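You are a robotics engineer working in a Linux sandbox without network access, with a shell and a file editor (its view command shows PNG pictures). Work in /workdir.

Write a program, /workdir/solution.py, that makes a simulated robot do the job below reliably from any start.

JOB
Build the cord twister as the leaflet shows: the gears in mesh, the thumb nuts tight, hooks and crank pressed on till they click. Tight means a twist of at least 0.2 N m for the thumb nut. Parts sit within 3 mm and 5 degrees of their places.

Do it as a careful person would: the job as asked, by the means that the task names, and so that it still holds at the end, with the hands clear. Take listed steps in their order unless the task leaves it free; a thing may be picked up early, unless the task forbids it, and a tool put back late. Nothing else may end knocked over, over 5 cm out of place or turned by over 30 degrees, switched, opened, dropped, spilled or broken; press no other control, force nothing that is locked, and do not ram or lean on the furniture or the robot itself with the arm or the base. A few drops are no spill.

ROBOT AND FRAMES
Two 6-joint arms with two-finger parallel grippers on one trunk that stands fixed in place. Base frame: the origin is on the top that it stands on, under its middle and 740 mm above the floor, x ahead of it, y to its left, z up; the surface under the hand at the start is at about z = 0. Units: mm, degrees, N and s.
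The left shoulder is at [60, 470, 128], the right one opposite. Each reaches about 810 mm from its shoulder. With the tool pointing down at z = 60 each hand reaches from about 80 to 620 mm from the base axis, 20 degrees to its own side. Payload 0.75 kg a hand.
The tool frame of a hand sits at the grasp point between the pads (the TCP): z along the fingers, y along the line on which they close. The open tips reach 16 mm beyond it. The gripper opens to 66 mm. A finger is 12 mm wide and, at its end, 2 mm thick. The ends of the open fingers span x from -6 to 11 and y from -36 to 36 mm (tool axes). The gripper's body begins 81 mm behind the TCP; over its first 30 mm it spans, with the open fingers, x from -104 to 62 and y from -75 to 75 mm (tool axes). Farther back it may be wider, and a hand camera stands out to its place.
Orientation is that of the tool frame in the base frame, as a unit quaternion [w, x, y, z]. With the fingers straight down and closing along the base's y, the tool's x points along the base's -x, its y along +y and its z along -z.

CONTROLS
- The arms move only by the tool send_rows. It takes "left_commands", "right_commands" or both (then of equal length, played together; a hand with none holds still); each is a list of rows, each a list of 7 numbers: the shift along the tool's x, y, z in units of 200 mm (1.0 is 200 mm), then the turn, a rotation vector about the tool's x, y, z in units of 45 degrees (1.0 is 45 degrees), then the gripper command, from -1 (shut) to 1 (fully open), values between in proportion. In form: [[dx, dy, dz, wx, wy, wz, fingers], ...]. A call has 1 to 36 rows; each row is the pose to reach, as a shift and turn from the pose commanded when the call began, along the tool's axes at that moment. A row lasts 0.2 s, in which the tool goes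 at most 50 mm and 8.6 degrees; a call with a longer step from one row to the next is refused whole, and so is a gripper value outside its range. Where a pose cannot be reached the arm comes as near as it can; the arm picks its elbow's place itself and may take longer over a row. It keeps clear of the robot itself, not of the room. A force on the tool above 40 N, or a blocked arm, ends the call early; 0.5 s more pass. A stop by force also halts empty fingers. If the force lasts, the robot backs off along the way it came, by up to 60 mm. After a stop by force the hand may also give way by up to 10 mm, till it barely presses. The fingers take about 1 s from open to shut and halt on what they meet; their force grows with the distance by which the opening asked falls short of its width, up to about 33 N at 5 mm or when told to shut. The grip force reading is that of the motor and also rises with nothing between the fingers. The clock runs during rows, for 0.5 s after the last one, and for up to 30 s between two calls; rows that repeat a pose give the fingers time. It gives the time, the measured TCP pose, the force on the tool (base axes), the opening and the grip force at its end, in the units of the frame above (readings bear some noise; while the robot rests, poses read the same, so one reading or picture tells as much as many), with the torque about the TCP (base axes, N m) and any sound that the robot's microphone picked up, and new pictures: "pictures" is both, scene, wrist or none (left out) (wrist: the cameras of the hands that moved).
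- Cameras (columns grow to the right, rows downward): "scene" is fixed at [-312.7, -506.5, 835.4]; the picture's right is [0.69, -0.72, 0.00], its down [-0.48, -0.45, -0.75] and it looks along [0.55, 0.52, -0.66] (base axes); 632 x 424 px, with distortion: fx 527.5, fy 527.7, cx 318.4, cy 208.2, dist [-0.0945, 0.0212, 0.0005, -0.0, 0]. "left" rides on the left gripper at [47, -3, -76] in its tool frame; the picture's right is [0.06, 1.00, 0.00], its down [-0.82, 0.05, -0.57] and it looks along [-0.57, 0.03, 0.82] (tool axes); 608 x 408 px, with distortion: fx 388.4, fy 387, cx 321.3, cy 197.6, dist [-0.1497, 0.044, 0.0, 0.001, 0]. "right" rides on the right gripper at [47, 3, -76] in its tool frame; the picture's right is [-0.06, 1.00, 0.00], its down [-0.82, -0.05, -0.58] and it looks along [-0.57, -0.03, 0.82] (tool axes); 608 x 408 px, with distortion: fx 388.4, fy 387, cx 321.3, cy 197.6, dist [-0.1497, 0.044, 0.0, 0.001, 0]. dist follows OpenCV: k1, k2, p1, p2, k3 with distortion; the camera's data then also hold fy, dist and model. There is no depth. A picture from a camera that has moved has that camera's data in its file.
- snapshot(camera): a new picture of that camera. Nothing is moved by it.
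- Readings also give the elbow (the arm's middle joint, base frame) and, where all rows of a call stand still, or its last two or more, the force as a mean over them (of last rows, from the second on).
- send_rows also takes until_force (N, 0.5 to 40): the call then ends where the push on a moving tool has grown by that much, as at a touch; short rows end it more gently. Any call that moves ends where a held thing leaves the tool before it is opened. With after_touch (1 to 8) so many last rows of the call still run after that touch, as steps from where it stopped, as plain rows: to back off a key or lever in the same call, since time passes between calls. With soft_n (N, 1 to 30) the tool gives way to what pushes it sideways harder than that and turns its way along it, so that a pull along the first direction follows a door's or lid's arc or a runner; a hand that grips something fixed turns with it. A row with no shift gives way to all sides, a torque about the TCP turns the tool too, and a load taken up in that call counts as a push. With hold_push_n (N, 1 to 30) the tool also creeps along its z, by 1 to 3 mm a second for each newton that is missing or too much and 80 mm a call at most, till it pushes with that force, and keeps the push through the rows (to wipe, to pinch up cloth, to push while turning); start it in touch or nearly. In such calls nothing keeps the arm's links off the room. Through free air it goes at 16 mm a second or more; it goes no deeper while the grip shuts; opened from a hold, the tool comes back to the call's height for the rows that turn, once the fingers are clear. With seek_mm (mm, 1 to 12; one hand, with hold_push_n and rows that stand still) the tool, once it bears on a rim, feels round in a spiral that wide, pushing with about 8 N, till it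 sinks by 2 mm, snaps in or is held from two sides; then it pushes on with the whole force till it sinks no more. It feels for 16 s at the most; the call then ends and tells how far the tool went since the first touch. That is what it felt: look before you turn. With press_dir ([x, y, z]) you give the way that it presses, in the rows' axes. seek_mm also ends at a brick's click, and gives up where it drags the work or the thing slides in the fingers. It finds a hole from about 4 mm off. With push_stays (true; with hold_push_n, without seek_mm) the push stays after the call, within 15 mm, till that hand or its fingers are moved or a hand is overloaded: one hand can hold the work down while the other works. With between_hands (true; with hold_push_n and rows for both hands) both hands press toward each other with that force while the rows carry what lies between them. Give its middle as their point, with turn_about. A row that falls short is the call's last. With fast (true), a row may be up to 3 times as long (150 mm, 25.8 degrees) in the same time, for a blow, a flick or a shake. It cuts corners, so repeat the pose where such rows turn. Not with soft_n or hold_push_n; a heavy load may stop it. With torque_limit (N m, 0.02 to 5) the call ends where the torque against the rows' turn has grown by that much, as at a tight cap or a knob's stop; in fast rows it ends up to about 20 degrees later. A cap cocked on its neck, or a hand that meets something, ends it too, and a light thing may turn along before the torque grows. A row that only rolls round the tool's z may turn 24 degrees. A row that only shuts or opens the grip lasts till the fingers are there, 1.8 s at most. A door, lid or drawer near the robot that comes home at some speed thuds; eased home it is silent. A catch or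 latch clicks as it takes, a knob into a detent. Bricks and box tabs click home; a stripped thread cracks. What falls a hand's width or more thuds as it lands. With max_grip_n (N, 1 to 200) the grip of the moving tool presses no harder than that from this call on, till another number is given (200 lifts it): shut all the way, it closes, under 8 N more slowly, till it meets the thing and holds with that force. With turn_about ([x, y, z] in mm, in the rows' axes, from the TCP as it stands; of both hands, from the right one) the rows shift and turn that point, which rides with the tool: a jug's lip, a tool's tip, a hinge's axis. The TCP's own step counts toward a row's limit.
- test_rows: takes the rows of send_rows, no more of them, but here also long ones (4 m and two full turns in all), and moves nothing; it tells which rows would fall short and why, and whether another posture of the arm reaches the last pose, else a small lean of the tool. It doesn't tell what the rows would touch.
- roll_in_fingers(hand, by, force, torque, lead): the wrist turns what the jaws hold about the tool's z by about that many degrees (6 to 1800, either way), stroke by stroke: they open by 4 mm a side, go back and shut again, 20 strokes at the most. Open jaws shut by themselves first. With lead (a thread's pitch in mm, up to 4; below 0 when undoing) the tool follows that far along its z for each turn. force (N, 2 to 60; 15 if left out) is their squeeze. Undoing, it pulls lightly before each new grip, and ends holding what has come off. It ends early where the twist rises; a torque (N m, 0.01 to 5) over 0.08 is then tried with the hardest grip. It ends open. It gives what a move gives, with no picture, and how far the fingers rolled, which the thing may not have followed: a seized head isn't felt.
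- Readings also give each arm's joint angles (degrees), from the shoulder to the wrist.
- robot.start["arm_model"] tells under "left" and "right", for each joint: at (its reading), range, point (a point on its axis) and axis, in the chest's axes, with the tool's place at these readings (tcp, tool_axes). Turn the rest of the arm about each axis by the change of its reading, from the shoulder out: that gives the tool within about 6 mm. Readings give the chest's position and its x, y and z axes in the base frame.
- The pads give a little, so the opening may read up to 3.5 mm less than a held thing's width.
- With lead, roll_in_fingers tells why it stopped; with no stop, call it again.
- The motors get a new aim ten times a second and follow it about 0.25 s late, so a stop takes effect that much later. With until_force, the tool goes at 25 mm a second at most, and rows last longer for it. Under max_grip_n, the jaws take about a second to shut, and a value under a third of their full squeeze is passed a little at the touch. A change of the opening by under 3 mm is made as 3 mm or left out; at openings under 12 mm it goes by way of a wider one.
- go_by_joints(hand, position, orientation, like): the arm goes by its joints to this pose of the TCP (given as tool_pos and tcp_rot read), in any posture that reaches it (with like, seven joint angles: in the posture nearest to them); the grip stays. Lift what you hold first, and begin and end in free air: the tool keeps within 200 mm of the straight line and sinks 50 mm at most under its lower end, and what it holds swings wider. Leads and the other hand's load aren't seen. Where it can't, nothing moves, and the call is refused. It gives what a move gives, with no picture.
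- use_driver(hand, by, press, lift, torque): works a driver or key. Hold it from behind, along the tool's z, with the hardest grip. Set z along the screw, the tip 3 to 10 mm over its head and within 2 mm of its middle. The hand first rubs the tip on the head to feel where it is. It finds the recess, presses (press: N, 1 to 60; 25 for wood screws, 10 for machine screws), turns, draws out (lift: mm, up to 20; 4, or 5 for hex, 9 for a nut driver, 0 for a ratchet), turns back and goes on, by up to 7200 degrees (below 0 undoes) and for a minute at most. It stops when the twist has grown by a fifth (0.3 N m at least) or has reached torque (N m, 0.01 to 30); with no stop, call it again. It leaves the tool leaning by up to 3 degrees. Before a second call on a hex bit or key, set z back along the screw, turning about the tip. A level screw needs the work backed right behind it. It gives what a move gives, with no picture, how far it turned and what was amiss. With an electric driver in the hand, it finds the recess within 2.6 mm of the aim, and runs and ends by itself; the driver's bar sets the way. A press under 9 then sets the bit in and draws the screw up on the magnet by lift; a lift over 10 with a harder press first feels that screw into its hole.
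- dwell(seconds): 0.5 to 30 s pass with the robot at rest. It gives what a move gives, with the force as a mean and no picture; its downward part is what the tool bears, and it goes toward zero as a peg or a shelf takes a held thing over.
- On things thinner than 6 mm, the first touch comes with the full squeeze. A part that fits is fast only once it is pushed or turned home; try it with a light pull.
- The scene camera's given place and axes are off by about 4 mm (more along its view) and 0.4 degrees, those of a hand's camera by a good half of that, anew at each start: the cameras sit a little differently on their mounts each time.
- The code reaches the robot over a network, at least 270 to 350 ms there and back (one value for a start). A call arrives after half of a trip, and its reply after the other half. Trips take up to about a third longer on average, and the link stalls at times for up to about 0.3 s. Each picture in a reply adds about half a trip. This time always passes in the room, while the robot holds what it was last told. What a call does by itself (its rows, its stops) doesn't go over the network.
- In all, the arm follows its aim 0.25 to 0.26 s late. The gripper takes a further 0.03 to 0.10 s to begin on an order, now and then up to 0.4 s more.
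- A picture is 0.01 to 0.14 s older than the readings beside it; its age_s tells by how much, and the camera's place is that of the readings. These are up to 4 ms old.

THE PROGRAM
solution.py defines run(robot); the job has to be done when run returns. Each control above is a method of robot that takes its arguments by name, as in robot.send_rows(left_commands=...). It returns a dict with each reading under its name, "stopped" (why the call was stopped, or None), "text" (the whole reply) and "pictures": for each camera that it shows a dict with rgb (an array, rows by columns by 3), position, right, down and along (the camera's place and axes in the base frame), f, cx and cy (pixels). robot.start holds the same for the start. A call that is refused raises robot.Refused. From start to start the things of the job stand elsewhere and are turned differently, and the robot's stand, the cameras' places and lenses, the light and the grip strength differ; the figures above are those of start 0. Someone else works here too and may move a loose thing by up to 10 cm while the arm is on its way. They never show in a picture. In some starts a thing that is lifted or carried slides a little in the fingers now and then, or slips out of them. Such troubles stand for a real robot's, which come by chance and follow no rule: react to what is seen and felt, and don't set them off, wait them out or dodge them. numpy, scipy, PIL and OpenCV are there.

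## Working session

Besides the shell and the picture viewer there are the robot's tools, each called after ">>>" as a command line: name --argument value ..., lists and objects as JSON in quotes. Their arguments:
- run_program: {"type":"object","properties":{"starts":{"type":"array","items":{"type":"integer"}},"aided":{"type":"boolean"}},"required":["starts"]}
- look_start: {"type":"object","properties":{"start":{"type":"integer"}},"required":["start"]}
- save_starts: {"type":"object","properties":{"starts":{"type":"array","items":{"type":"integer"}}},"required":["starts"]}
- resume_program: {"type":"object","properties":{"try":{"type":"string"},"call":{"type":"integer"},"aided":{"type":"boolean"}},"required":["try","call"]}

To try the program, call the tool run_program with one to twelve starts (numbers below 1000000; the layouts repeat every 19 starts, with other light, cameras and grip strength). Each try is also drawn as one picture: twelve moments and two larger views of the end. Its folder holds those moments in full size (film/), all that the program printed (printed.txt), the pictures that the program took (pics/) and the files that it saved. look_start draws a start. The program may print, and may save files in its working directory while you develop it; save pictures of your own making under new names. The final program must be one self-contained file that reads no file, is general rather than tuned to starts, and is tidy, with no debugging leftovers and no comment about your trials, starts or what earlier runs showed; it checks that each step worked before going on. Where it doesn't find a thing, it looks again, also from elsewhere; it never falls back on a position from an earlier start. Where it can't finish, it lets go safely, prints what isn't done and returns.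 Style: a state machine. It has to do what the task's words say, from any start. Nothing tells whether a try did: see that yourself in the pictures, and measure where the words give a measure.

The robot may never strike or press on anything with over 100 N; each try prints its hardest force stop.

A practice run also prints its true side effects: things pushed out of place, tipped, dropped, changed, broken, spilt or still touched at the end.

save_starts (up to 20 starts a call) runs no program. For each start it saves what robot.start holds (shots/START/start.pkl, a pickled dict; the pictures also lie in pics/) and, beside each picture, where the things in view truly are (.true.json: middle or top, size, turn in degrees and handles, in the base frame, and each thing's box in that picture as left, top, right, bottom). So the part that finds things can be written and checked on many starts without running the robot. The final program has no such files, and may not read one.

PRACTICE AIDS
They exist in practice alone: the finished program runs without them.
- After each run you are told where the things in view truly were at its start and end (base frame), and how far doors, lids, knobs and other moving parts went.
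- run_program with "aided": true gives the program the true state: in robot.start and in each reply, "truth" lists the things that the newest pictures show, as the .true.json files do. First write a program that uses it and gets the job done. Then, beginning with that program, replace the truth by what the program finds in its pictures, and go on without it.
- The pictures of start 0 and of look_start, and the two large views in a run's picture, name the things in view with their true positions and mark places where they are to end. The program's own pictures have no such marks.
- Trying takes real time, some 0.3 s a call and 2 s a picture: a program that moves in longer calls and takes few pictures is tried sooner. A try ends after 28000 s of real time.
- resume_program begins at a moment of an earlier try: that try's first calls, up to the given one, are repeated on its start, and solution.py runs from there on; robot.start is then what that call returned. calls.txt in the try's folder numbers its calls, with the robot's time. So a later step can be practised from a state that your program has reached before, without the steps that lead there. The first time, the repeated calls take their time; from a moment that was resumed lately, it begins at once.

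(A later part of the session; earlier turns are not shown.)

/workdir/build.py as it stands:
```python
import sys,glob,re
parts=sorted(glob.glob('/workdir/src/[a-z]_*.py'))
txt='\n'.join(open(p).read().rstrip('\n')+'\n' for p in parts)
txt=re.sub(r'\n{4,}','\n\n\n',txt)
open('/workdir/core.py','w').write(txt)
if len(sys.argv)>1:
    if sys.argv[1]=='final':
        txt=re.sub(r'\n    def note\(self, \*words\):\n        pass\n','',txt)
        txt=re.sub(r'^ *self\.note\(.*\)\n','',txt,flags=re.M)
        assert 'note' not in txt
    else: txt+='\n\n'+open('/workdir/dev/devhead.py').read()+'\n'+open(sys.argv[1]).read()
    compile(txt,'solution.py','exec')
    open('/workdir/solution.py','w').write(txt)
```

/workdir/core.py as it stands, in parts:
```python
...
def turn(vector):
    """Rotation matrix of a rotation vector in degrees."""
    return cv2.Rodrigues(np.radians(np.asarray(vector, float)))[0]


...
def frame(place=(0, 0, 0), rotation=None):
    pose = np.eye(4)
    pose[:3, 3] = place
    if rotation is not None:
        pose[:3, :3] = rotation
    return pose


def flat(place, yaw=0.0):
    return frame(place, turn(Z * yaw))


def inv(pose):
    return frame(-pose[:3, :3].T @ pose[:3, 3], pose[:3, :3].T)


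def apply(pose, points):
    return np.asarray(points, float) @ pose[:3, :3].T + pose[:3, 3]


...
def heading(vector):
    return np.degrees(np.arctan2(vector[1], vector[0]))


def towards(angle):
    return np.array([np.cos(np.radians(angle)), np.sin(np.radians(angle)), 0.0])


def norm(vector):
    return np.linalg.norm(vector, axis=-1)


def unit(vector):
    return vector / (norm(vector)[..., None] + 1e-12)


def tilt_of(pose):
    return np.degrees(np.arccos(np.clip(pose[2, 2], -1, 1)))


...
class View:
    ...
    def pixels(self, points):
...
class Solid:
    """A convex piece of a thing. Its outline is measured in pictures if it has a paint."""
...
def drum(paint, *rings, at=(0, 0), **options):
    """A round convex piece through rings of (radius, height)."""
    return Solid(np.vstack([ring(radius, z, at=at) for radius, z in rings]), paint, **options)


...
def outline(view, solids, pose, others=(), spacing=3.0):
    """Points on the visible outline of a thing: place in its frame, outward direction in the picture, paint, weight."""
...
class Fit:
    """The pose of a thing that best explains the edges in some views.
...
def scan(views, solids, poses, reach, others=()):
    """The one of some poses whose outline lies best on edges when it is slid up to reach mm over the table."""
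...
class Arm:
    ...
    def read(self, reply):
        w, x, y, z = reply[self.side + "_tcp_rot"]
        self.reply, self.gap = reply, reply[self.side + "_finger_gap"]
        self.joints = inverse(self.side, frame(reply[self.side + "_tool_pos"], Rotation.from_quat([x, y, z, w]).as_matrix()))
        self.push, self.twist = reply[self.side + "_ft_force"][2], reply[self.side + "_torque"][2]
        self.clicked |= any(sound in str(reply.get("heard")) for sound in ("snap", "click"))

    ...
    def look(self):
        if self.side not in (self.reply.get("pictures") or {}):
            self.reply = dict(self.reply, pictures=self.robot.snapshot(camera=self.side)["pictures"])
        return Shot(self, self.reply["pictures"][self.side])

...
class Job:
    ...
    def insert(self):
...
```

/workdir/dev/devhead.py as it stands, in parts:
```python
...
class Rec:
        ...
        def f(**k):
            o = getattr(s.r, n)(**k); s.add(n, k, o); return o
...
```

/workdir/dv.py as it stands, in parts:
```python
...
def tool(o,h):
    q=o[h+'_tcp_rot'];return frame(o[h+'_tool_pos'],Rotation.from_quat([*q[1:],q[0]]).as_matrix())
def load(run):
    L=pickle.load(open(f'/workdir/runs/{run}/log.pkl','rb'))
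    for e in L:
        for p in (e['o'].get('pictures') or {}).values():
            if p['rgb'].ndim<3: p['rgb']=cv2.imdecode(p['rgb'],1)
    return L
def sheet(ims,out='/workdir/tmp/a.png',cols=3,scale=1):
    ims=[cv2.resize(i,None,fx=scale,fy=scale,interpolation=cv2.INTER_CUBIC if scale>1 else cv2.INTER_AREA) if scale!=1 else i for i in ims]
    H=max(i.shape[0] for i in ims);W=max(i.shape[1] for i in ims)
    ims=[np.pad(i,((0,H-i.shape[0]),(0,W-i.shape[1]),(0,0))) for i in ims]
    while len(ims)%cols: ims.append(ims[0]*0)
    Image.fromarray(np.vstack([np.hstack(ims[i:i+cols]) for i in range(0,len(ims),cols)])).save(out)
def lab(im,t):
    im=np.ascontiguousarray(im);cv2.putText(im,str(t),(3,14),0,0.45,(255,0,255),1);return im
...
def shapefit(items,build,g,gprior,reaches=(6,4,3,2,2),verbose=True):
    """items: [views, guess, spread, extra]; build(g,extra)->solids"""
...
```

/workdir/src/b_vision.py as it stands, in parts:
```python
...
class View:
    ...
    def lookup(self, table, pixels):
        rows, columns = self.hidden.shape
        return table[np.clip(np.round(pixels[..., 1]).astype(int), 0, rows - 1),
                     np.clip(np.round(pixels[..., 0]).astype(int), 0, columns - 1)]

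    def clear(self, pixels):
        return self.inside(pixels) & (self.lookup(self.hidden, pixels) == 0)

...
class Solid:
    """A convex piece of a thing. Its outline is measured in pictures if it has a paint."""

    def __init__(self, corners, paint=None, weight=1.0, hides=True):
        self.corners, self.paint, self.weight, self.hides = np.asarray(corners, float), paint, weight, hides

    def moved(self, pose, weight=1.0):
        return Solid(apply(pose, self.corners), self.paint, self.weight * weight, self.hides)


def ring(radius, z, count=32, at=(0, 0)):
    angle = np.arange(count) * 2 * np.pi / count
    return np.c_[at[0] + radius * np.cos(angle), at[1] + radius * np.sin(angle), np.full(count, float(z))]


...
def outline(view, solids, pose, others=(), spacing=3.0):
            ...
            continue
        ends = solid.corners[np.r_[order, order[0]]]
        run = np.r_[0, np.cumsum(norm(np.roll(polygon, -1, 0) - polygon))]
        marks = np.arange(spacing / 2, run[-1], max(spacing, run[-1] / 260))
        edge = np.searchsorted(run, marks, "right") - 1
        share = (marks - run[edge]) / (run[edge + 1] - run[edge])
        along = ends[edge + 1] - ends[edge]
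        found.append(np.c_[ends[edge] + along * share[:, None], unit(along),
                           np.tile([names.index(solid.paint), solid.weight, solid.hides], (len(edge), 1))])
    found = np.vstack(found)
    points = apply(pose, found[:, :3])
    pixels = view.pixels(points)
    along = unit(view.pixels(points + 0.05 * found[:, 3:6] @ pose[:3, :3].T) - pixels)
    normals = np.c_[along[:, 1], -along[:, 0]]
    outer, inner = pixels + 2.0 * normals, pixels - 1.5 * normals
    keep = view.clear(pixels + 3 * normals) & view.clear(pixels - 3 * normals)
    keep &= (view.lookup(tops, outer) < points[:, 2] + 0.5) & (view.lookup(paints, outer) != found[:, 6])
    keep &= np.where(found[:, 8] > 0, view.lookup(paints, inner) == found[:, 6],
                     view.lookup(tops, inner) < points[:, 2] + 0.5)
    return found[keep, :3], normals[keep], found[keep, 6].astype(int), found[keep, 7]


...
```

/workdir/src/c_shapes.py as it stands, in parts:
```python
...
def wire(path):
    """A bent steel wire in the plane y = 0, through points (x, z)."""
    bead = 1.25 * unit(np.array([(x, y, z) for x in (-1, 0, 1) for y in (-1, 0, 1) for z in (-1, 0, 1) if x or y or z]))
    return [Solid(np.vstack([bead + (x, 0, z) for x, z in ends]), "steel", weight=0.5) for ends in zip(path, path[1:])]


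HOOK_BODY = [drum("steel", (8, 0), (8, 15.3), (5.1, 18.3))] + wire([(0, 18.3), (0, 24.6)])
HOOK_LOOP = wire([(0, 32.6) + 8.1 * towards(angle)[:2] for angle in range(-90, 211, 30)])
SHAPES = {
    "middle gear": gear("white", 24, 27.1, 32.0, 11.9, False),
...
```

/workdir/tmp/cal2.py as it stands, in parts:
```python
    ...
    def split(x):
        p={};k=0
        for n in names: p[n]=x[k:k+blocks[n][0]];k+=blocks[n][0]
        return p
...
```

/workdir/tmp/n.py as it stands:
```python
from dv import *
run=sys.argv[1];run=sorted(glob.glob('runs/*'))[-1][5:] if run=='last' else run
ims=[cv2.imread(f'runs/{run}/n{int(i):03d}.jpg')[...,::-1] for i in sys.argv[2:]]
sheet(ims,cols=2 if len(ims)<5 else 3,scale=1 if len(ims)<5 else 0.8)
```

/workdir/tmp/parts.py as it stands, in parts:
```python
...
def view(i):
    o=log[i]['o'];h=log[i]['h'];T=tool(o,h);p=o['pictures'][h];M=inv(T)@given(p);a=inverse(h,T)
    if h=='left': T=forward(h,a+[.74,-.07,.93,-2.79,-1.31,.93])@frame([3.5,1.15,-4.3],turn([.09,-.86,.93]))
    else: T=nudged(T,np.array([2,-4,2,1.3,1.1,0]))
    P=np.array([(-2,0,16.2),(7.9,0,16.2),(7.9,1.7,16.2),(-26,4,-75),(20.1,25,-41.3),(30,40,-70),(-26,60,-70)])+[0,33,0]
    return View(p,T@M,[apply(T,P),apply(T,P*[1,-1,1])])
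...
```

```bash
cd /workdir && awk '/CHOOSE 15/{p=1} p' runs/032_start3/notes.txt | cut -c1-200 | head -150
```

```text
580 CHOOSE 15 left  t=1332
580 PLAN 15 left hook t=1332
580  choice left [0, 20, 0, 0] 30 False
580 LOCATE 15 left hook t=1332
581  relook hook 0.68 [452.48 147.07   7.21] moved [ 0.64 -0.8  -0.48] tilt 87.9 n025
581 GRASP 15 left hook t=1336
583  relook hook 0.69 [452.39 147.1    6.93] moved [-0.09  0.03 -0.29] tilt 88.5 n026
586  gripped 15.0 [ 0.09 -0.26 -0.73 -0.05 -0.22 -0.21]
587  hold 0.65 n56 [-0.48  0.13 -0.29 -0.08  1.72 -0.49] gap 15.0 n027
587 PUT_DOWN 15 left hook t=1346
589  hold 0.64 n51 [ 0.1  -0.01 -0.    0.03  0.11  0.63] gap 15.0 n028
592  put [260.84 319.59   9.34] [ 0.84 -0.41 -1.37  0.26 -0.13  0.  ]
594 PLAN 15 left hook t=1366
594  choice left [180, np.float64(50.0)] 30 True
594 LOCATE 15 left hook t=1366
596  relook hook 0.71 [260.47 316.77   7.45] moved [-0.37 -2.82 -1.89] tilt 89.7 n029
596 GRASP 15 left hook t=1378
598  relook hook 0.68 [260.96 317.86   8.57] moved [0.5  1.08 1.13] tilt 90.5 n030
601  gripped 15.0 [-0.33  0.1   0.12 -0.31 -0.24  0.01]
602  hold 0.64 n45 [-0.03  0.02  0.29  0.42  0.31  0.41] gap 15.0 n031
602 CARRY 15 left hook t=1389
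604  hold 0.78 n58 [-0.   -0.05 -0.25 -0.04  2.09 -0.03] gap 15.0 n032
604  base 0.63 n193 [-0.03 -0.72 -1.24  0.04  0.08 -0.05] n033
604 INSERT 15 left hook t=1400
607  over [ 0.22 -0.39 -0.01 -0.07 -0.05  0.05]
608  down 48.0 47.975698821734525 [ 0.37 -0.77] 1.3
609  down 44.5 47.19890299413792 [-0.04 -0.45] 4.8
610  push 7 [ 0.18 -0.09 -0.12] 9.6 False
611  push 10 [ 0.17 -0.49 -0.23] 13.3 False
612  push 13 [ 0.06 -0.79 -0.43] 15.8 False
613  push 16 [ 0.26 -0.28 -1.34] 18.6 True
616 CHECK 15 left hook t=1416
617  base 0.76 n378 [-0.13 -0.23  0.09  0.09  0.05 -0.01] n034
617  built hook 0.68 n73 [-0.7  -0.1  -0.22  0.25 -0.29 14.35] 
617 GO_ON 15 left hook t=1421
617 CHOOSE 16 left hook t=1421
617 PLAN 16 left hook t=1421
617  choice left [180, 0, 0, 0] 30 False
617  cpu 2.8
617 LOCATE 16 left hook t=1421
618  relook hook 0.70 [427.79  64.43   5.91] moved [ 0.33 -0.63 -0.95] tilt 87.3 n035
618 GRASP 16 left hook t=1428
620  relook hook 0.72 [428.04  64.     5.49] moved [ 0.25 -0.43 -0.42] tilt 87.4 n036
624  gripped 14.7 [ 0.22 -0.13 -0.35 -0.09 -0.19  0.11]
625  hold 0.45 n82 [-2.54  0.29  3.52 -1.01  0.92  0.38] gap 14.7 n037
625 PUT_DOWN 16 left hook t=1439
626  hold 0.54 n97 [ -0.17   0.13   5.27  -1.15 -12.25   0.7 ] gap 14.7 n038
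629  put [259.88 319.42   8.41] [-0.12 -0.58 -2.14  0.34 -0.32 -0.16]
631  cpu 2.2
631 PLAN 16 left hook t=1456
631  choice left [180, np.float64(50.0)] 30 True
631 LOCATE 16 left hook t=1456
632  relook hook 0.61 [266.25 324.98   8.81] moved [6.38 5.56 0.4 ] tilt 91.6 n039
632 GRASP 16 left hook t=1460
634  relook hook 0.54 [266.21 325.47   9.38] moved [-0.04  0.49  0.57] tilt 90.3 n040
639  gripped 15.0 [ 0.4   0.04 -0.8  -0.22  0.09  0.11]
640  hold 0.83 n33 [-1.02  0.1   7.71  0.14 16.7   0.28] gap 15.0 n041
640 CARRY 16 left hook t=1473
641  hold 0.85 n34 [-0.08  0.08  0.3   0.06 -0.17  0.1 ] gap 15.0 n042
641  base 0.73 n199 [ 0.59 -0.98 -0.74 -0.01  0.04 -0.25] n043
641 INSERT 16 left hook t=1481
644  over [ 0.45 -0.13 -0.61 -0.24  0.12  0.13]
645  down 48.0 49.26065118238032 [0.04 0.8 ] 4.0
646  down 44.5 49.25950377928949 [0.04 0.7 ] 8.5
647  push 7 [ 0.1 -0.2 -0.1] 13.3 False
648  push 10 [ 0.19 -0.29 -0.11] 17.0 False
649  push 13 [ 0.49 -1.32 -0.77] 18.4 False
650  push 16 [ 0.77 -2.32 -1.77] 17.7 False
651  push 19 [ 2.25 -4.04 -5.24] 16.4 False
652  push 22 [ 2.44 -4.33 -9.75] 15.3 False
655 CHECK 16 left hook t=1501
656  base 0.72 n418 [-0.01  0.02 -0.08  0.13 -0.01  0.07] n044
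656  built hook 0.13 n13 [-0.84 -0.75  8.73 -0.05  0.1  24.34] n045
657  base 0.69 n291 [ 1.23 -0.38 -1.39 -0.04  0.07 -0.26] n046
657  built hook 0.11 n6 [  0.03   0.01   0.34   0.     0.04 -17.98] n047
658  base 0.72 n434 [-0.96  0.09  0.04  0.15 -0.08  0.08] n048
658  built hook 0.22 n26 [ -0.09  -0.9   -0.47   0.25   0.13 -18.85] n049
658 SEEK 16 left hook t=1514
661  found [(array([343.01, 108.1 ,   7.48]), np.float64(0.4935449735449736))]
661 PLAN 16 left hook t=1529
661  TROUBLE Trouble the hook cannot be taken 
661  choice left [180, np.float64(50.0)] 30 True
661 RECOVER 16 left hook t=1529
661 SEEK 16 left hook t=1529
664  found []
664 SURVEY 16 left hook t=1544
701  things [('peg board', [371.0, -136.0, 12.0], 0.87), ('roll', [401.0, -306.0, 48.0], 0.67), ('crank', [489.0, -182.0, 10.0], 0.85), ('hook', [407.0, -143.0, 8.0], 0.53)] [-1.03 -0.27 -0.07  1.68 -
701  cpu 8.4
701 CHOOSE 16 right  t=1708
701 PLAN 16 right hook t=1708
701  choice right [180, 0, 3.5, -20] 23 False
701 LOCATE 16 right hook t=1708
702  relook hook 0.66 [ 408.61 -142.4     7.63] moved [ 1.96  0.25 -0.04] tilt 88.9 n050
702 GRASP 16 right hook t=1719
704  relook hook 0.63 [ 408.8  -142.73    5.65] moved [ 0.18 -0.34 -1.99] tilt 106.6 n051
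711  gripped 14.7 [ 0.26 -0.51 -2.45  0.57  0.85 -0.1 ]
712  hold 0.47 n86 [-0.52 -0.03  1.39  0.02  2.6  -0.13] gap 14.7 n052
712 PUT_DOWN 16 right hook t=1735
713  hold 0.51 n97 [-1.42  0.5   1.56 -0.24 -5.11  1.77] gap 14.7 n053
716  put [209.71  -4.72   7.99] [-0.29  0.28 -1.67 -0.15  0.23 -0.23]
718 PLAN 16 right hook t=1750
719  choice left [180, np.float64(50.0)] 30 True
719 LOCATE 16 left hook t=1755
720  relook hook 0.45 [225.19   4.91   6.56] moved [15.48  9.62 -1.43] tilt 104.1 n054
720 PLAN 16 left hook t=1762
720  choice left [180, 0, 0, 0] 30 False
720  cpu 2.9
720 LOCATE 16 left hook t=1762
722  relook hook 0.44 [217.16  -3.41   9.46] moved [-8.03 -8.32  2.91] tilt 89.4 n055
722 GRASP 16 left hook t=1776
724  relook hook 0.37 [215.67  -2.83   8.61] moved [-1.48  0.58 -0.86] tilt 88.2 n056
724  TROUBLE Trouble the hook is not where it was 
724 RECOVER 16 left hook t=1780
725 SEEK 16 left hook t=1782
728  found [(array([ 49.23, -14.08,   8.07]), np.float64(0.43724279835390945))]
728  cpu 2.6
728 PLAN 16 left hook t=1798
728  TROUBLE Trouble the hook cannot be taken 
728  choice left [180, 0, 0, 0] 30 False
728 RECOVER 16 left hook t=1798
728 SEEK 16 left hook t=1798
730  found [(array([207.44,  -4.86,   7.35]), np.float64(0.6951058871212888))]
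730 PLAN 16 left hook t=1808
730  choice left [180, np.float64(51.24621801394758)] 30 True
730 LOCATE 16 left hook t=1808
732  relook hook 0.49 [207.52  -4.89   6.3 ] moved [ 0.08 -0.02 -1.05] tilt 89.0 n057
732 GRASP 16 left hook t=1818
734  relook hook 0.52 [207.52  -5.69   6.85] moved [ 0.   -0.8   0.55] tilt 90.2 n058
738  gripped 15.0 [ 0.05 -0.12  0.44  0.41  0.43  0.1 ]
739  hold 0.65 n27 [ 2.61  0.03 -1.41  0.01 16.51 -0.03] gap 15.0 n059
739 CARRY 16 left hook t=1832
741  hold 0.59 n30 [-0.51 -0.33 -0.11 -0.02  5.78 -0.31] gap 15.0 n060
741  base 0.69 n159 [ 0.45 -0.49 -1.23  0.04  0.05 -0.27] n061
742  hold 0.62 n30 [-0.22 -0.04  0.01 -0.01 -0.32 -0.02] gap 15.0 n062
742  base 0.69 n139 [ 0.47 -0.67 -1.   -0.01  0.11 -0.16] n063
742 INSERT 16 left hook t=1846
745  over [ 0.13 -0.14  2.66 -0.14 -0.19 -0.  ]
746  down 48.0 56.89974127039143 [ 1.84 -1.73] 17.1
747  wiggle 56.97797687485215 0.3
748  wiggle 56.578264115833534 9.5
749  wiggle 56.7996915826126 4.0
750  wiggle 56.87304773802245 8.2
751  wiggle 56.692639514131685 6.2
752  wiggle 56.76857626745836 10.7
753  wiggle 56.380148940552004 6.1
754  wiggle 56.47258833990149 13.2
754  TROUBLE Trouble the hook does not go on 
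754 RECOVER 16 left hook t=1869
755 CARRY 16 left hook t=1871
756  hold 0.67 n25 [-1.25  0.24 -0.57  0.17 -8.21  0.3 ] gap 14.7 n064
```

```bash
cd /workdir && ls -l --time-style=full-iso runs/032_start3/ | grep -E "state_(298|327|453|580|616|664|701|754|8..|9..|10..|11..)\.pkl|log|film|calls" | awk '{print $7,$9}' | sort | awk 'NR<14 || NR%8==0' | cut -c1-8,19- ; ls -l --time-style=full-iso runs/031_start3/ | grep -E "state_(246|302|594|666|724)\.pkl|log|film|calls" | awk '{print $7,$9}' | sort; PYTHONPATH=$PYTHONPATH:. python3 tmp/n.py 032_start3 31 37 38 39 40 41 52 53 54 57 58 59
```

```text
00:00:00 calls.txt
00:00:00 film.png
16:05:18 state_298.pkl
16:06:53 state_327.pkl
16:17:56 state_453.pkl
16:29:47 state_580.pkl
16:32:21 state_616.pkl
16:36:11 state_664.pkl
16:39:51 state_701.pkl
16:44:40 state_754.pkl
16:49:10 state_805.pkl
16:49:36 state_808.pkl
16:52:44 state_845.pkl
16:58:16 state_923.pkl
17:13:13 state_1058.pkl
17:17:55 state_1111.pkl
00:00:00.000000000 calls.txt
00:00:00.000000000 film.png
15:26:06.378297764 state_246.pkl
15:29:54.452835275 state_302.pkl
15:45:45.077753735 state_594.pkl
15:48:36.941899242 state_666.pkl
15:52:07.508627500 state_724.pkl
15:54:01.224698323 log.pkl
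15:54:42.200700051 film
```

View /workdir/tmp/a.png

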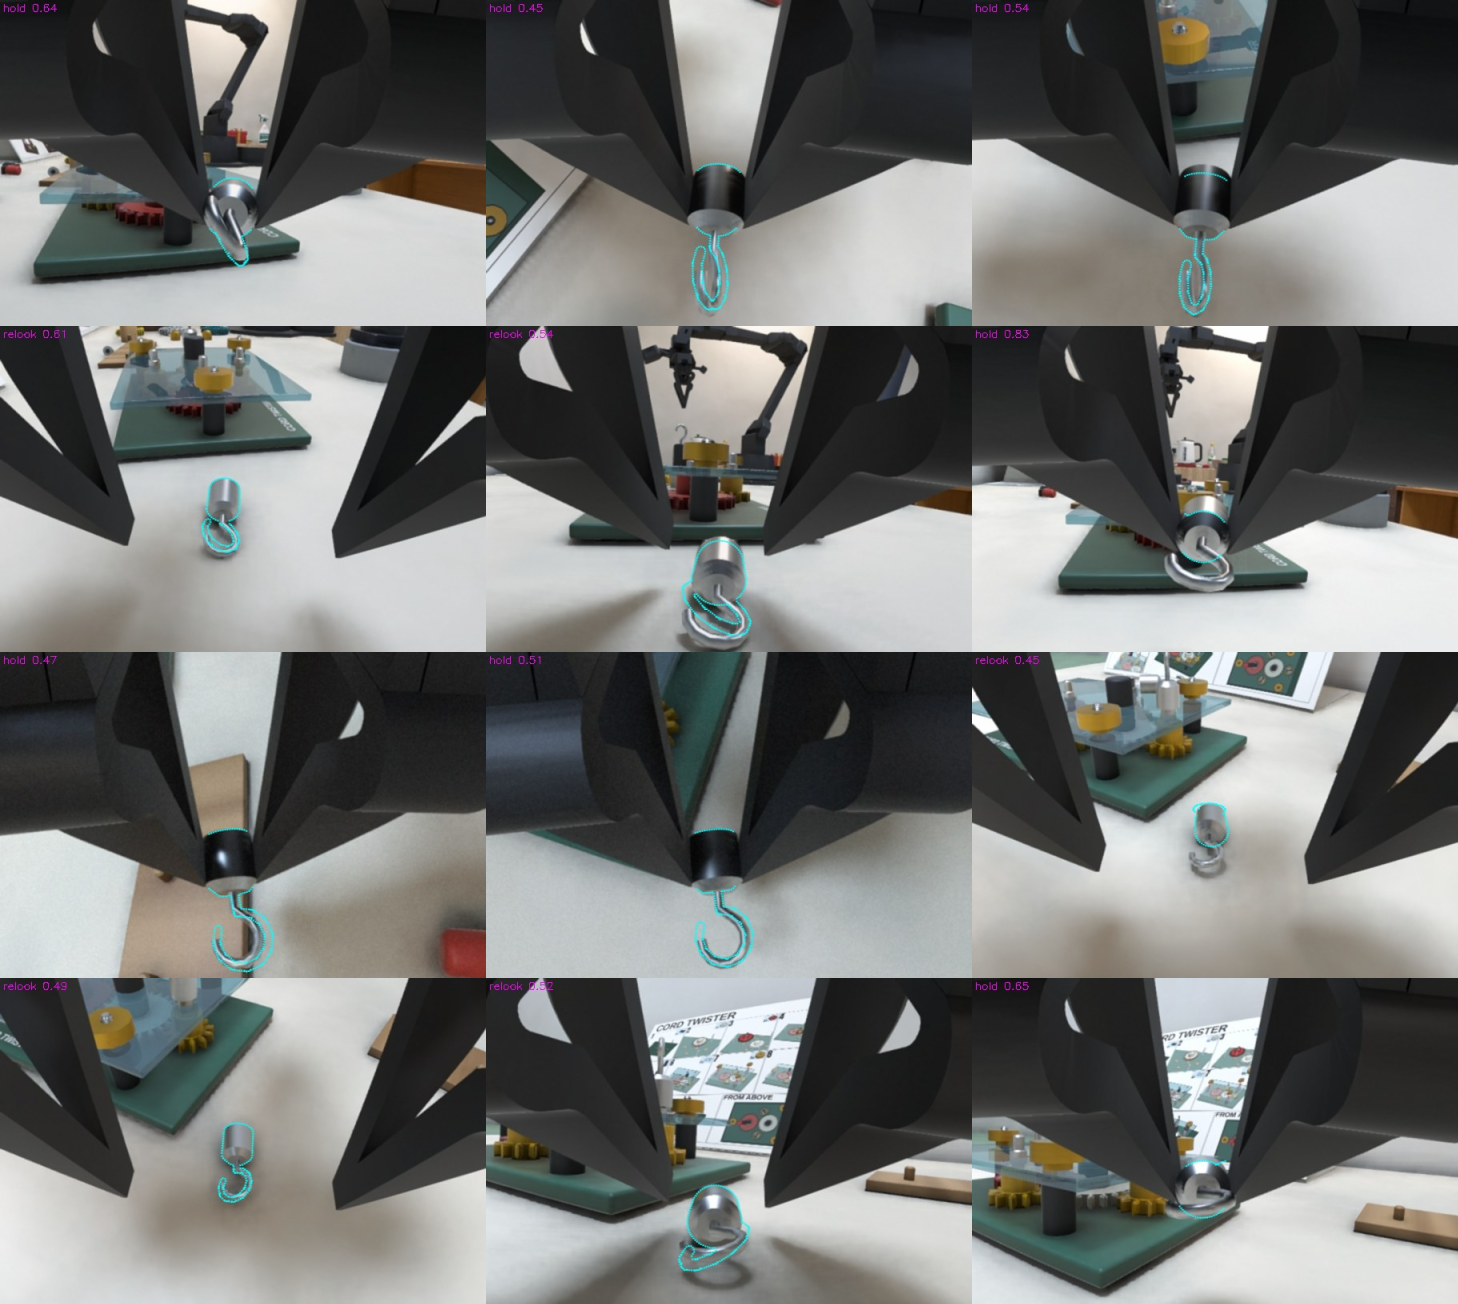

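```bash
cd /workdir && cat > tmp/hk.py <<'E'
from dv import *
def shots(run,calls,off):
    """Shots with truth of a (resumed) dev run"""
    L=load(run);out={}
    import os
    st=sorted(int(f.split('_')[-1][:-4]) for f in glob.glob(f'runs/{run}/state_*.pkl'))
    for c in calls:
        d,A,name=pickle.load(open(f'runs/{run}/state_{max(s for s in st if s<=c)}.pkl','rb'));o=L[c-off]['o']
        for k in o['pictures']:
            if k=='scene': continue
            a=Arm.__new__(Arm);a.__dict__.update(A[k]);a.clicked=False;a.read(o);s=a.look();s.truth=o.get('truth',[]);s.raw=o['pictures'][k]['rgb'];s.state=d;s.gap=a.gap;out[c]=s
    return out
def zoom(v,p,k=70,f=4,solids=None,pose=None,text=''):
    c=np.int32(v.pixels(np.array(p,float)));im=np.pad(v.raw,((k,k),(k,k),(0,0)));c=np.clip(c,0,[608,408]);im=im[c[1]:c[1]+2*k,c[0]:c[0]+2*k]
    im=cv2.resize(im,None,fx=f,fy=f,interpolation=cv2.INTER_CUBIC)
    if solids is not None:
        for u in v.pixels(apply(pose,outline(v,solids,pose)[0])): cv2.circle(im,tuple(np.int32(((u-c+k+0.5)*f-0.5)*16)),12,(0,255,255),-1,cv2.LINE_AA,4)
    return lab(im[::-1,::-1].copy(),text)
if __name__=='__main__':
    S=shots('032_start3',[583,587,625,704,712,713],298);ims=[]
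    for c,s in S.items():
        t=min([t for t in s.truth if t['name']=='cord hook'],key=lambda t:norm(t['centre']-s.tool[:3,3]));print(c,t)
        ims.append(zoom(s,t['centre'],85,3,text=c))
    sheet(ims,cols=3)
E
PYTHONPATH=$PYTHONPATH:. python3 tmp/hk.py
```

```text
583 {'name': 'cord hook', 'centre': [452.0, 149.0, 8.0], 'size': [19.0, 16.0, 42.0], 'yaw': 34.0, 'tilt': 88, 'foot_top_z': [-4.0, 20.0]}
587 {'name': 'cord hook', 'centre': [453.0, 151.0, 47.0], 'size': [19.0, 16.0, 42.0], 'yaw': 39.0, 'tilt': 90, 'foot_top_z': [35.0, 60.0]}
625 {'name': 'cord hook', 'centre': [431.0, 69.0, 46.0], 'size': [19.0, 16.0, 42.0], 'yaw': -166.0, 'tilt': 88, 'foot_top_z': [34.0, 58.0]}
704 {'name': 'cord hook', 'centre': [410.0, -144.0, 6.0], 'size': [19.0, 16.0, 42.0], 'yaw': 2.0, 'tilt': 103, 'foot_top_z': [-7.0, 20.0]}
712 {'name': 'cord hook', 'centre': [410.0, -144.0, 46.0], 'size': [19.0, 16.0, 42.0], 'yaw': -1.0, 'tilt': 102, 'foot_top_z': [33.0, 58.0]}
713 {'name': 'cord hook', 'centre': [208.0, -5.0, 43.0], 'size': [19.0, 16.0, 42.0], 'yaw': -61.0, 'tilt': 87, 'foot_top_z': [33.0, 53.0]}
```

View /workdir/tmp/a.png

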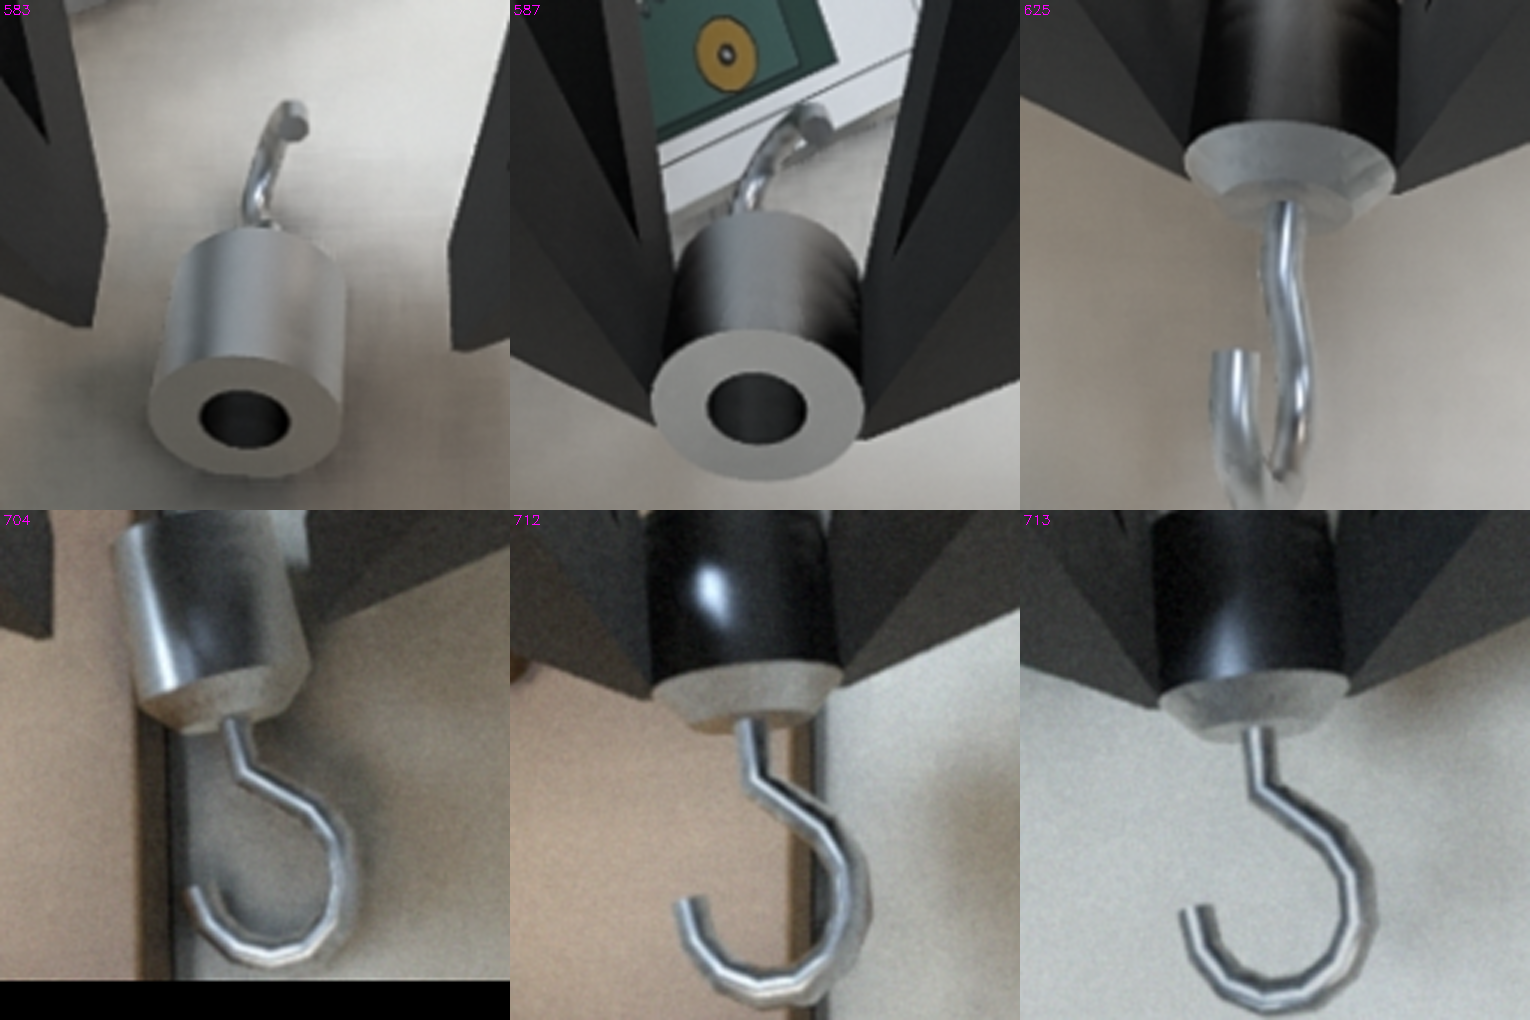

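```bash
cd /workdir && cat > tmp/x.py <<'E'
import sys;sys.path.insert(0,'/workdir/tmp')
from hk import *
S=shots('032_start3',[583,587,589,598,602,620,625,626,634,640,704,712,713,734,739],298)
def build(g,extra=None):
    stem,cz,r,a0,a1,wr,body,top,tr=g
    bead = wr * unit(np.array([(x, y, z) for x in (-1, 0, 1) for y in (-1, 0, 1) for z in (-1, 0, 1) if x or y or z]))
    path=[(0,top),(0,stem)]+[(0,cz)+r*towards(a)[:2] for a in np.linspace(a0,a1,9)]
    return [drum("steel",(8,0),(8,body),(tr,top))]+[Solid(np.vstack([bead+(x,0,z) for x,z in e]),"steel") for e in zip(path,path[1:])]
def tpose(t):
    return t
g=[23,33,8,-50,190,1.25,15.3,18.3,5.1];items=[]
for c,s in S.items():
    t=min([t for t in s.truth if t['name']=='cord hook'],key=lambda t:norm(t['centre']-s.tool[:3,3]));s.t=t
    # all poses with this tilt, bore along the tool's x
    best=[]
    h=heading(np.cross(s.tool[:3,1],Z))
    for e in (0,180):
        poses=[flat(t['centre'],h+e)@frame(rotation=turn(Y*t['tilt']))@flat((0,0,-21),roll) for roll in range(0,360,15)]
        for p in poses:
            p,sc=scan([s],build(g),[p],4);best.append((sc,p))
    best.sort(key=lambda b:-b[0]);fits=[Fit([s],build(g),p,(2,2,2,2,2,8),(6,4,3,2)) for _,p in best[:6]];f=max(fits,key=lambda f:f.support*f.count)
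    print(c,t['tilt'],'%.2f'%f.support,f.count,tilt_of(f.pose),apply(f.pose,(0,0,21))-t['centre']);items.append([[s],f.pose,(1.5,1.5,1.5,1.5,1.5,5),None,(4,3,2)])
g,fits=shapefit(items,build,g,[1,1,1,15,15,.2,.5,.5,.5],reaches=(4,3,3,2,2,2))
sheet([zoom(it[0][0],it[0][0].t['centre'],95,2,build(g),f.pose,'%.2f'%f.support) for it,f in zip(items,fits)],cols=4)
E
PYTHONPATH=$PYTHONPATH:. python3 tmp/x.py
```

```text
583 88 0.73 99 89.16599771628775 [ 0.39 -1.89 -1.2 ]
587 90 0.78 69 89.15527070932986 [ 1.06 -2.13 -0.78]
589 90 0.80 74 92.41942916358019 [1.43 1.52 0.12]
598 90 0.72 124 89.73583507344313 [ 1.62 -1.96  0.39]
602 90 0.64 54 89.835040808281 [ 1.46 -2.77  0.06]
620 90 0.62 139 90.71379200995878 [ 0.04 -1.83 -2.83]
625 88 0.53 87 89.09833320485758 [ 0.79 -4.48 -1.22]
626 92 0.50 94 92.11600359250453 [ 1.71 -0.73 -0.46]
634 102 0.68 140 101.79162244837171 [ 2.23 -1.57  1.08]
640 102 0.64 102 101.02587751168957 [ 1.95 -1.13  0.72]
704 103 0.58 110 103.99131214843068 [-1.48  3.2  -3.89]
712 102 0.50 94 103.51367680094039 [-1.2   1.65 -2.52]
713 87 0.61 120 88.13173988675581 [ 0.32  1.49 -4.76]
734 90 0.61 114 90.01631513268919 [-0.12  1.83 -1.23]
739 90 0.84 56 89.09968812781179 [-0.72 -0.04 -0.26]
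[ 22.99  32.92   7.88 -49.49 189.67   1.19  15.38  18.3    5.05] +- [0.15 0.11 0.04 0.83 0.9  0.01 0.11 0.11 0.17] med 0.52 support [0.76 0.76 0.77 0.63 0.71 0.63 0.57 0.5  0.62 0.64 0.53 0.48 0.63 0.64 0.8 ]
```

View /workdir/tmp/a.png

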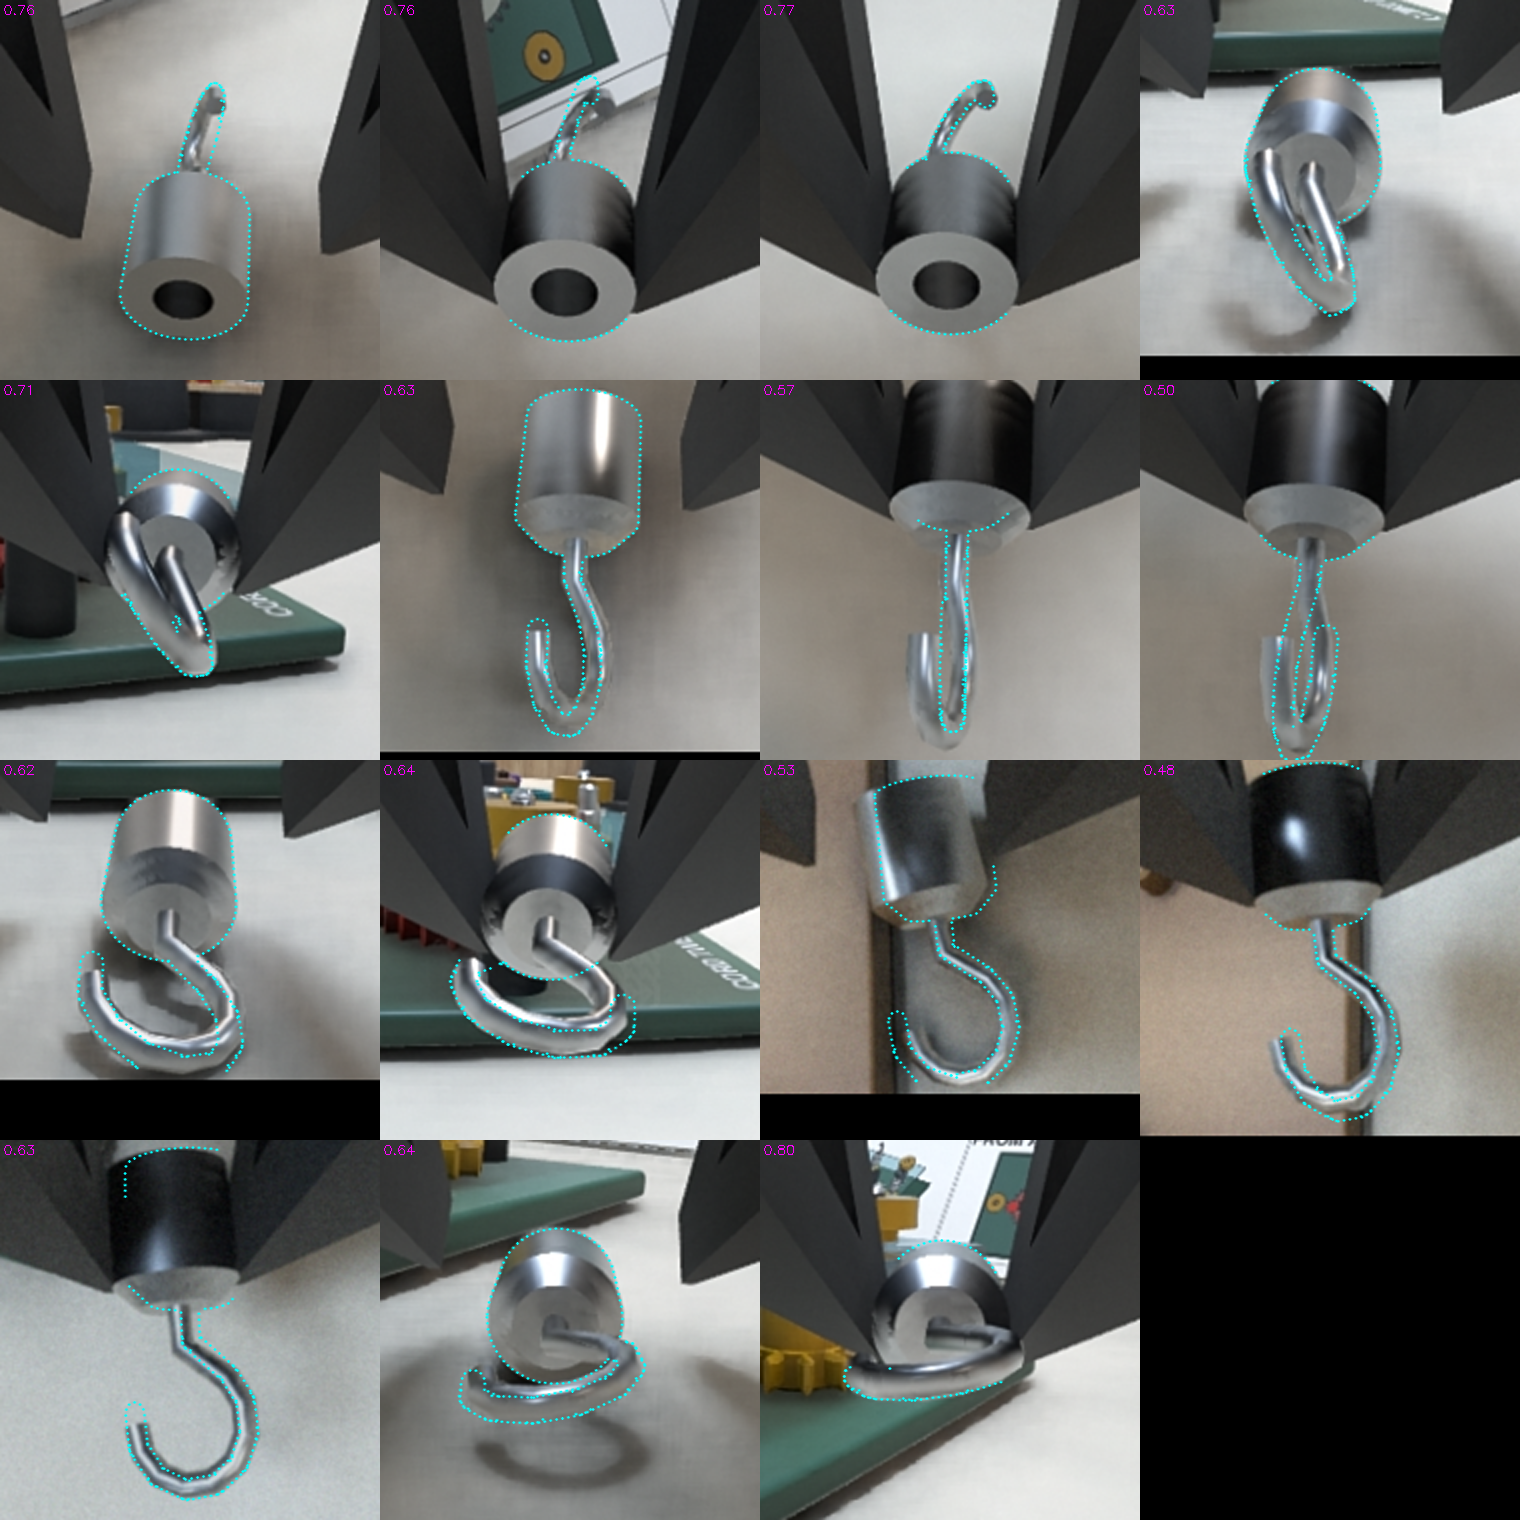

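```bash
cd /workdir && python3 - <<'E'
def sub(path, old, new, count=1):
    s=open(path).read()
    assert s.count(old)==count,(path,old,s.count(old))
    open(path,'w').write(s.replace(old,new))
b='src/b_vision.py'
sub(b,'''    """A convex piece of a thing. Its outline is measured in pictures if it has a paint."""

    def __init__(self, corners, paint=None, weight=1.0, hides=True):
        self.corners, self.paint, self.weight, self.hides = np.asarray(corners, float), paint, weight, hides

    def moved(self, pose, weight=1.0):
        return Solid(apply(pose, self.corners), self.paint, self.weight * weight, self.hides)
''','''    """A convex piece of a thing. If it has a paint, its outline is measured in pictures, and so are its creases.

    A crease is a circle round the z axis: its radius, its height, and how steeply the faces that meet there look up.
    """

    def __init__(self, corners, paint=None, weight=1.0, hides=True, creases=()):
        self.corners, self.paint, self.weight, self.hides = np.asarray(corners, float), paint, weight, hides
        self.creases = creases

    def moved(self, pose):
        return Solid(apply(pose, self.corners), self.paint, self.weight, self.hides)
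''')
sub(b,'''                           np.tile([names.index(solid.paint), solid.weight, solid.hides], (len(edge), 1))])
    found = np.vstack(found)
''','''                           np.tile([names.index(solid.paint), solid.weight, solid.hides], (len(edge), 1))])
        for radius, z, *slopes in solid.creases:
            eye = apply(inv(pose), view.eye)
            outwards = ring(1, 0, 4 + int(5 * radius * view.focal[0] / norm(eye) / spacing))
            sight = unit(eye - outwards * radius - Z * z)
            facing = np.min([(sight * (outwards * c + Z * s)).sum(1) for c, s, _ in map(towards, slopes)], 0) > 0.15
            found.append(np.c_[outwards * radius + Z * z, np.cross(Z, outwards),
                               np.tile([names.index("steel"), solid.weight, -1], (len(sight), 1))][facing])
    found = np.vstack(found)
''')
sub(b,'''    keep = view.clear(pixels + 3 * normals) & view.clear(pixels - 3 * normals)
    keep &= (view.lookup(tops, outer) < points[:, 2] + 0.5) & (view.lookup(paints, outer) != found[:, 6])
    keep &= np.where(found[:, 8] > 0, view.lookup(paints, inner) == found[:, 6],
                     view.lookup(tops, inner) < points[:, 2] + 0.5)
''','''    keep = (view.lookup(tops, outer) < points[:, 2] + 0.5) & (view.lookup(paints, outer) != found[:, 6])
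    keep &= np.where(found[:, 8] > 0, view.lookup(paints, inner) == found[:, 6],
                     view.lookup(tops, inner) < points[:, 2] + 0.5)
    keep = (keep | (found[:, 8] < 0)) & view.clear(pixels + 3 * normals) & view.clear(pixels - 3 * normals)
''')
c='src/c_shapes.py'
sub(c,'''bead = 1.25 *''','''bead = 1.2 *''')
sub(c,'''HOOK_BODY = [drum("steel", (8, 0), (8, 15.3), (5.1, 18.3))] + wire([(0, 18.3), (0, 24.6)])
HOOK_LOOP = wire([(0, 32.6) + 8.1 * towards(angle)[:2] for angle in range(-90, 211, 30)])
''','''HOOK_CREASES = [(3.5, 0, -90, -90), (8, 0, -90, 0), (8, 15.3, 0, 45), (5, 18.3, 45, 90)]
HOOK_BODY = [drum("steel", (8, 0), (8, 15.3), (5, 18.3), creases=HOOK_CREASES)] + wire([(0, 18.3), (0, 23)])
HOOK_LOOP = wire([(0, 23)] + [(0, 32.9) + 7.9 * towards(angle)[:2] for angle in (-50, -20, 10, 40, 70, 100, 130, 160, 182)])
''')
E
python3 build.py
cat > tmp/x.py <<'E'
import sys;sys.path.insert(0,'/workdir/tmp')
from hk import *
S=shots('032_start3',[583,587,589,598,602,620,625,626,634,640,704,712,713,734,739],298)
def build(g,extra=None):
    stem,cz,r,a0,a1,wr,body,top,tr,hole,R=g
    bead = wr * unit(np.array([(x, y, z) for x in (-1, 0, 1) for y in (-1, 0, 1) for z in (-1, 0, 1) if x or y or z]))
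    path=[(0,top),(0,stem)]+[(0,cz)+r*towards(a)[:2] for a in np.linspace(a0,a1,9)]
    return [drum("steel",(R,0),(R,body),(tr,top),creases=[(hole,0,-90,-90),(R,0,-90,0),(R,body,0,45),(tr,top,45,90)])]+[Solid(np.vstack([bead+(x,0,z) for x,z in e]),"steel",weight=0.5) for e in zip(path,path[1:])]
g=[23,32.9,7.9,-50,184,1.2,15.3,18.3,5.0,3.5,8];items=[]
for c,s in S.items():
    t=min([t for t in s.truth if t['name']=='cord hook'],key=lambda t:norm(t['centre']-s.tool[:3,3]));s.t=t
    best=[]
    h=heading(np.cross(s.tool[:3,1],Z))
    for e in (0,180):
        poses=[flat(t['centre']+Z*dz,h+e)@frame(rotation=turn(Y*t['tilt']))@flat((0,0,-21),roll) for roll in range(0,360,15) for dz in (-3,0)]
        for p in poses:
            p,sc=scan([s],build(g),[p],5);best.append((sc,p))
    best.sort(key=lambda b:-b[0]);fits=[Fit([s],build(g),p,(2,2,2,2,2,8),(6,4,3,2)) for _,p in best[:8]];f=max(fits,key=lambda f:f.support*f.count)
    print(c,t['tilt'],'%.2f'%f.support,f.count,'%.1f'%tilt_of(f.pose),apply(f.pose,(0,0,21))-t['centre']);items.append([[s],f.pose,(1.5,1.5,1.5,1.5,1.5,5),None,(4,3,2)])
g,fits=shapefit(items,build,g,[1,1,1,15,15,.2,.5,.5,.5,.5,.02],reaches=(4,3,3,2,2,2))
sheet([zoom(it[0][0],it[0][0].t['centre'],95,2,build(g),f.pose,'%.2f'%f.support) for it,f in zip(items,fits)],cols=4)
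E
PYTHONPATH=$PYTHONPATH:. python3 tmp/x.py
```

```text
583 88 0.76 136 88.8 [ 0.42 -2.02 -1.28]
587 90 0.74 98 90.3 [ 0.9  -2.21 -1.01]
589 90 0.74 106 90.9 [1.58 1.69 0.23]
598 90 0.72 148 89.8 [ 1.87 -0.71  0.4 ]
602 90 0.72 77 90.0 [ 1.67 -1.59  0.09]
620 90 0.69 163 89.1 [-0.09 -1.76 -2.34]
625 88 0.60 120 87.2 [-0.07 -1.73 -2.05]
626 92 0.71 136 91.6 [ 1.82 -0.59 -0.16]
634 102 0.77 185 102.5 [ 2.18 -1.39  0.94]
640 102 0.76 138 101.3 [ 2.06 -1.37  0.56]
704 103 0.59 130 102.6 [-2.05  2.57 -2.8 ]
712 102 0.67 135 101.9 [-1.98  2.55 -3.7 ]
713 87 0.75 154 87.2 [-0.41  2.05 -3.64]
734 90 0.69 143 89.8 [-0.48  1.39 -1.06]
739 90 0.76 76 89.9 [ 0.12  1.03 -0.73]
[ 23.59  32.77   7.7  -47.87 183.83   1.17  15.3   18.4    5.01   3.78   8.01] +- [0.14 0.09 0.04 0.82 0.81 0.01 0.06 0.06 0.03 0.03 0.02] med 0.37 support [0.82 0.87 0.85 0.72 0.75 0.71 0.62 0.73 0.73 0.71 0.61 0.75 0.81 0.73 0.75]
```

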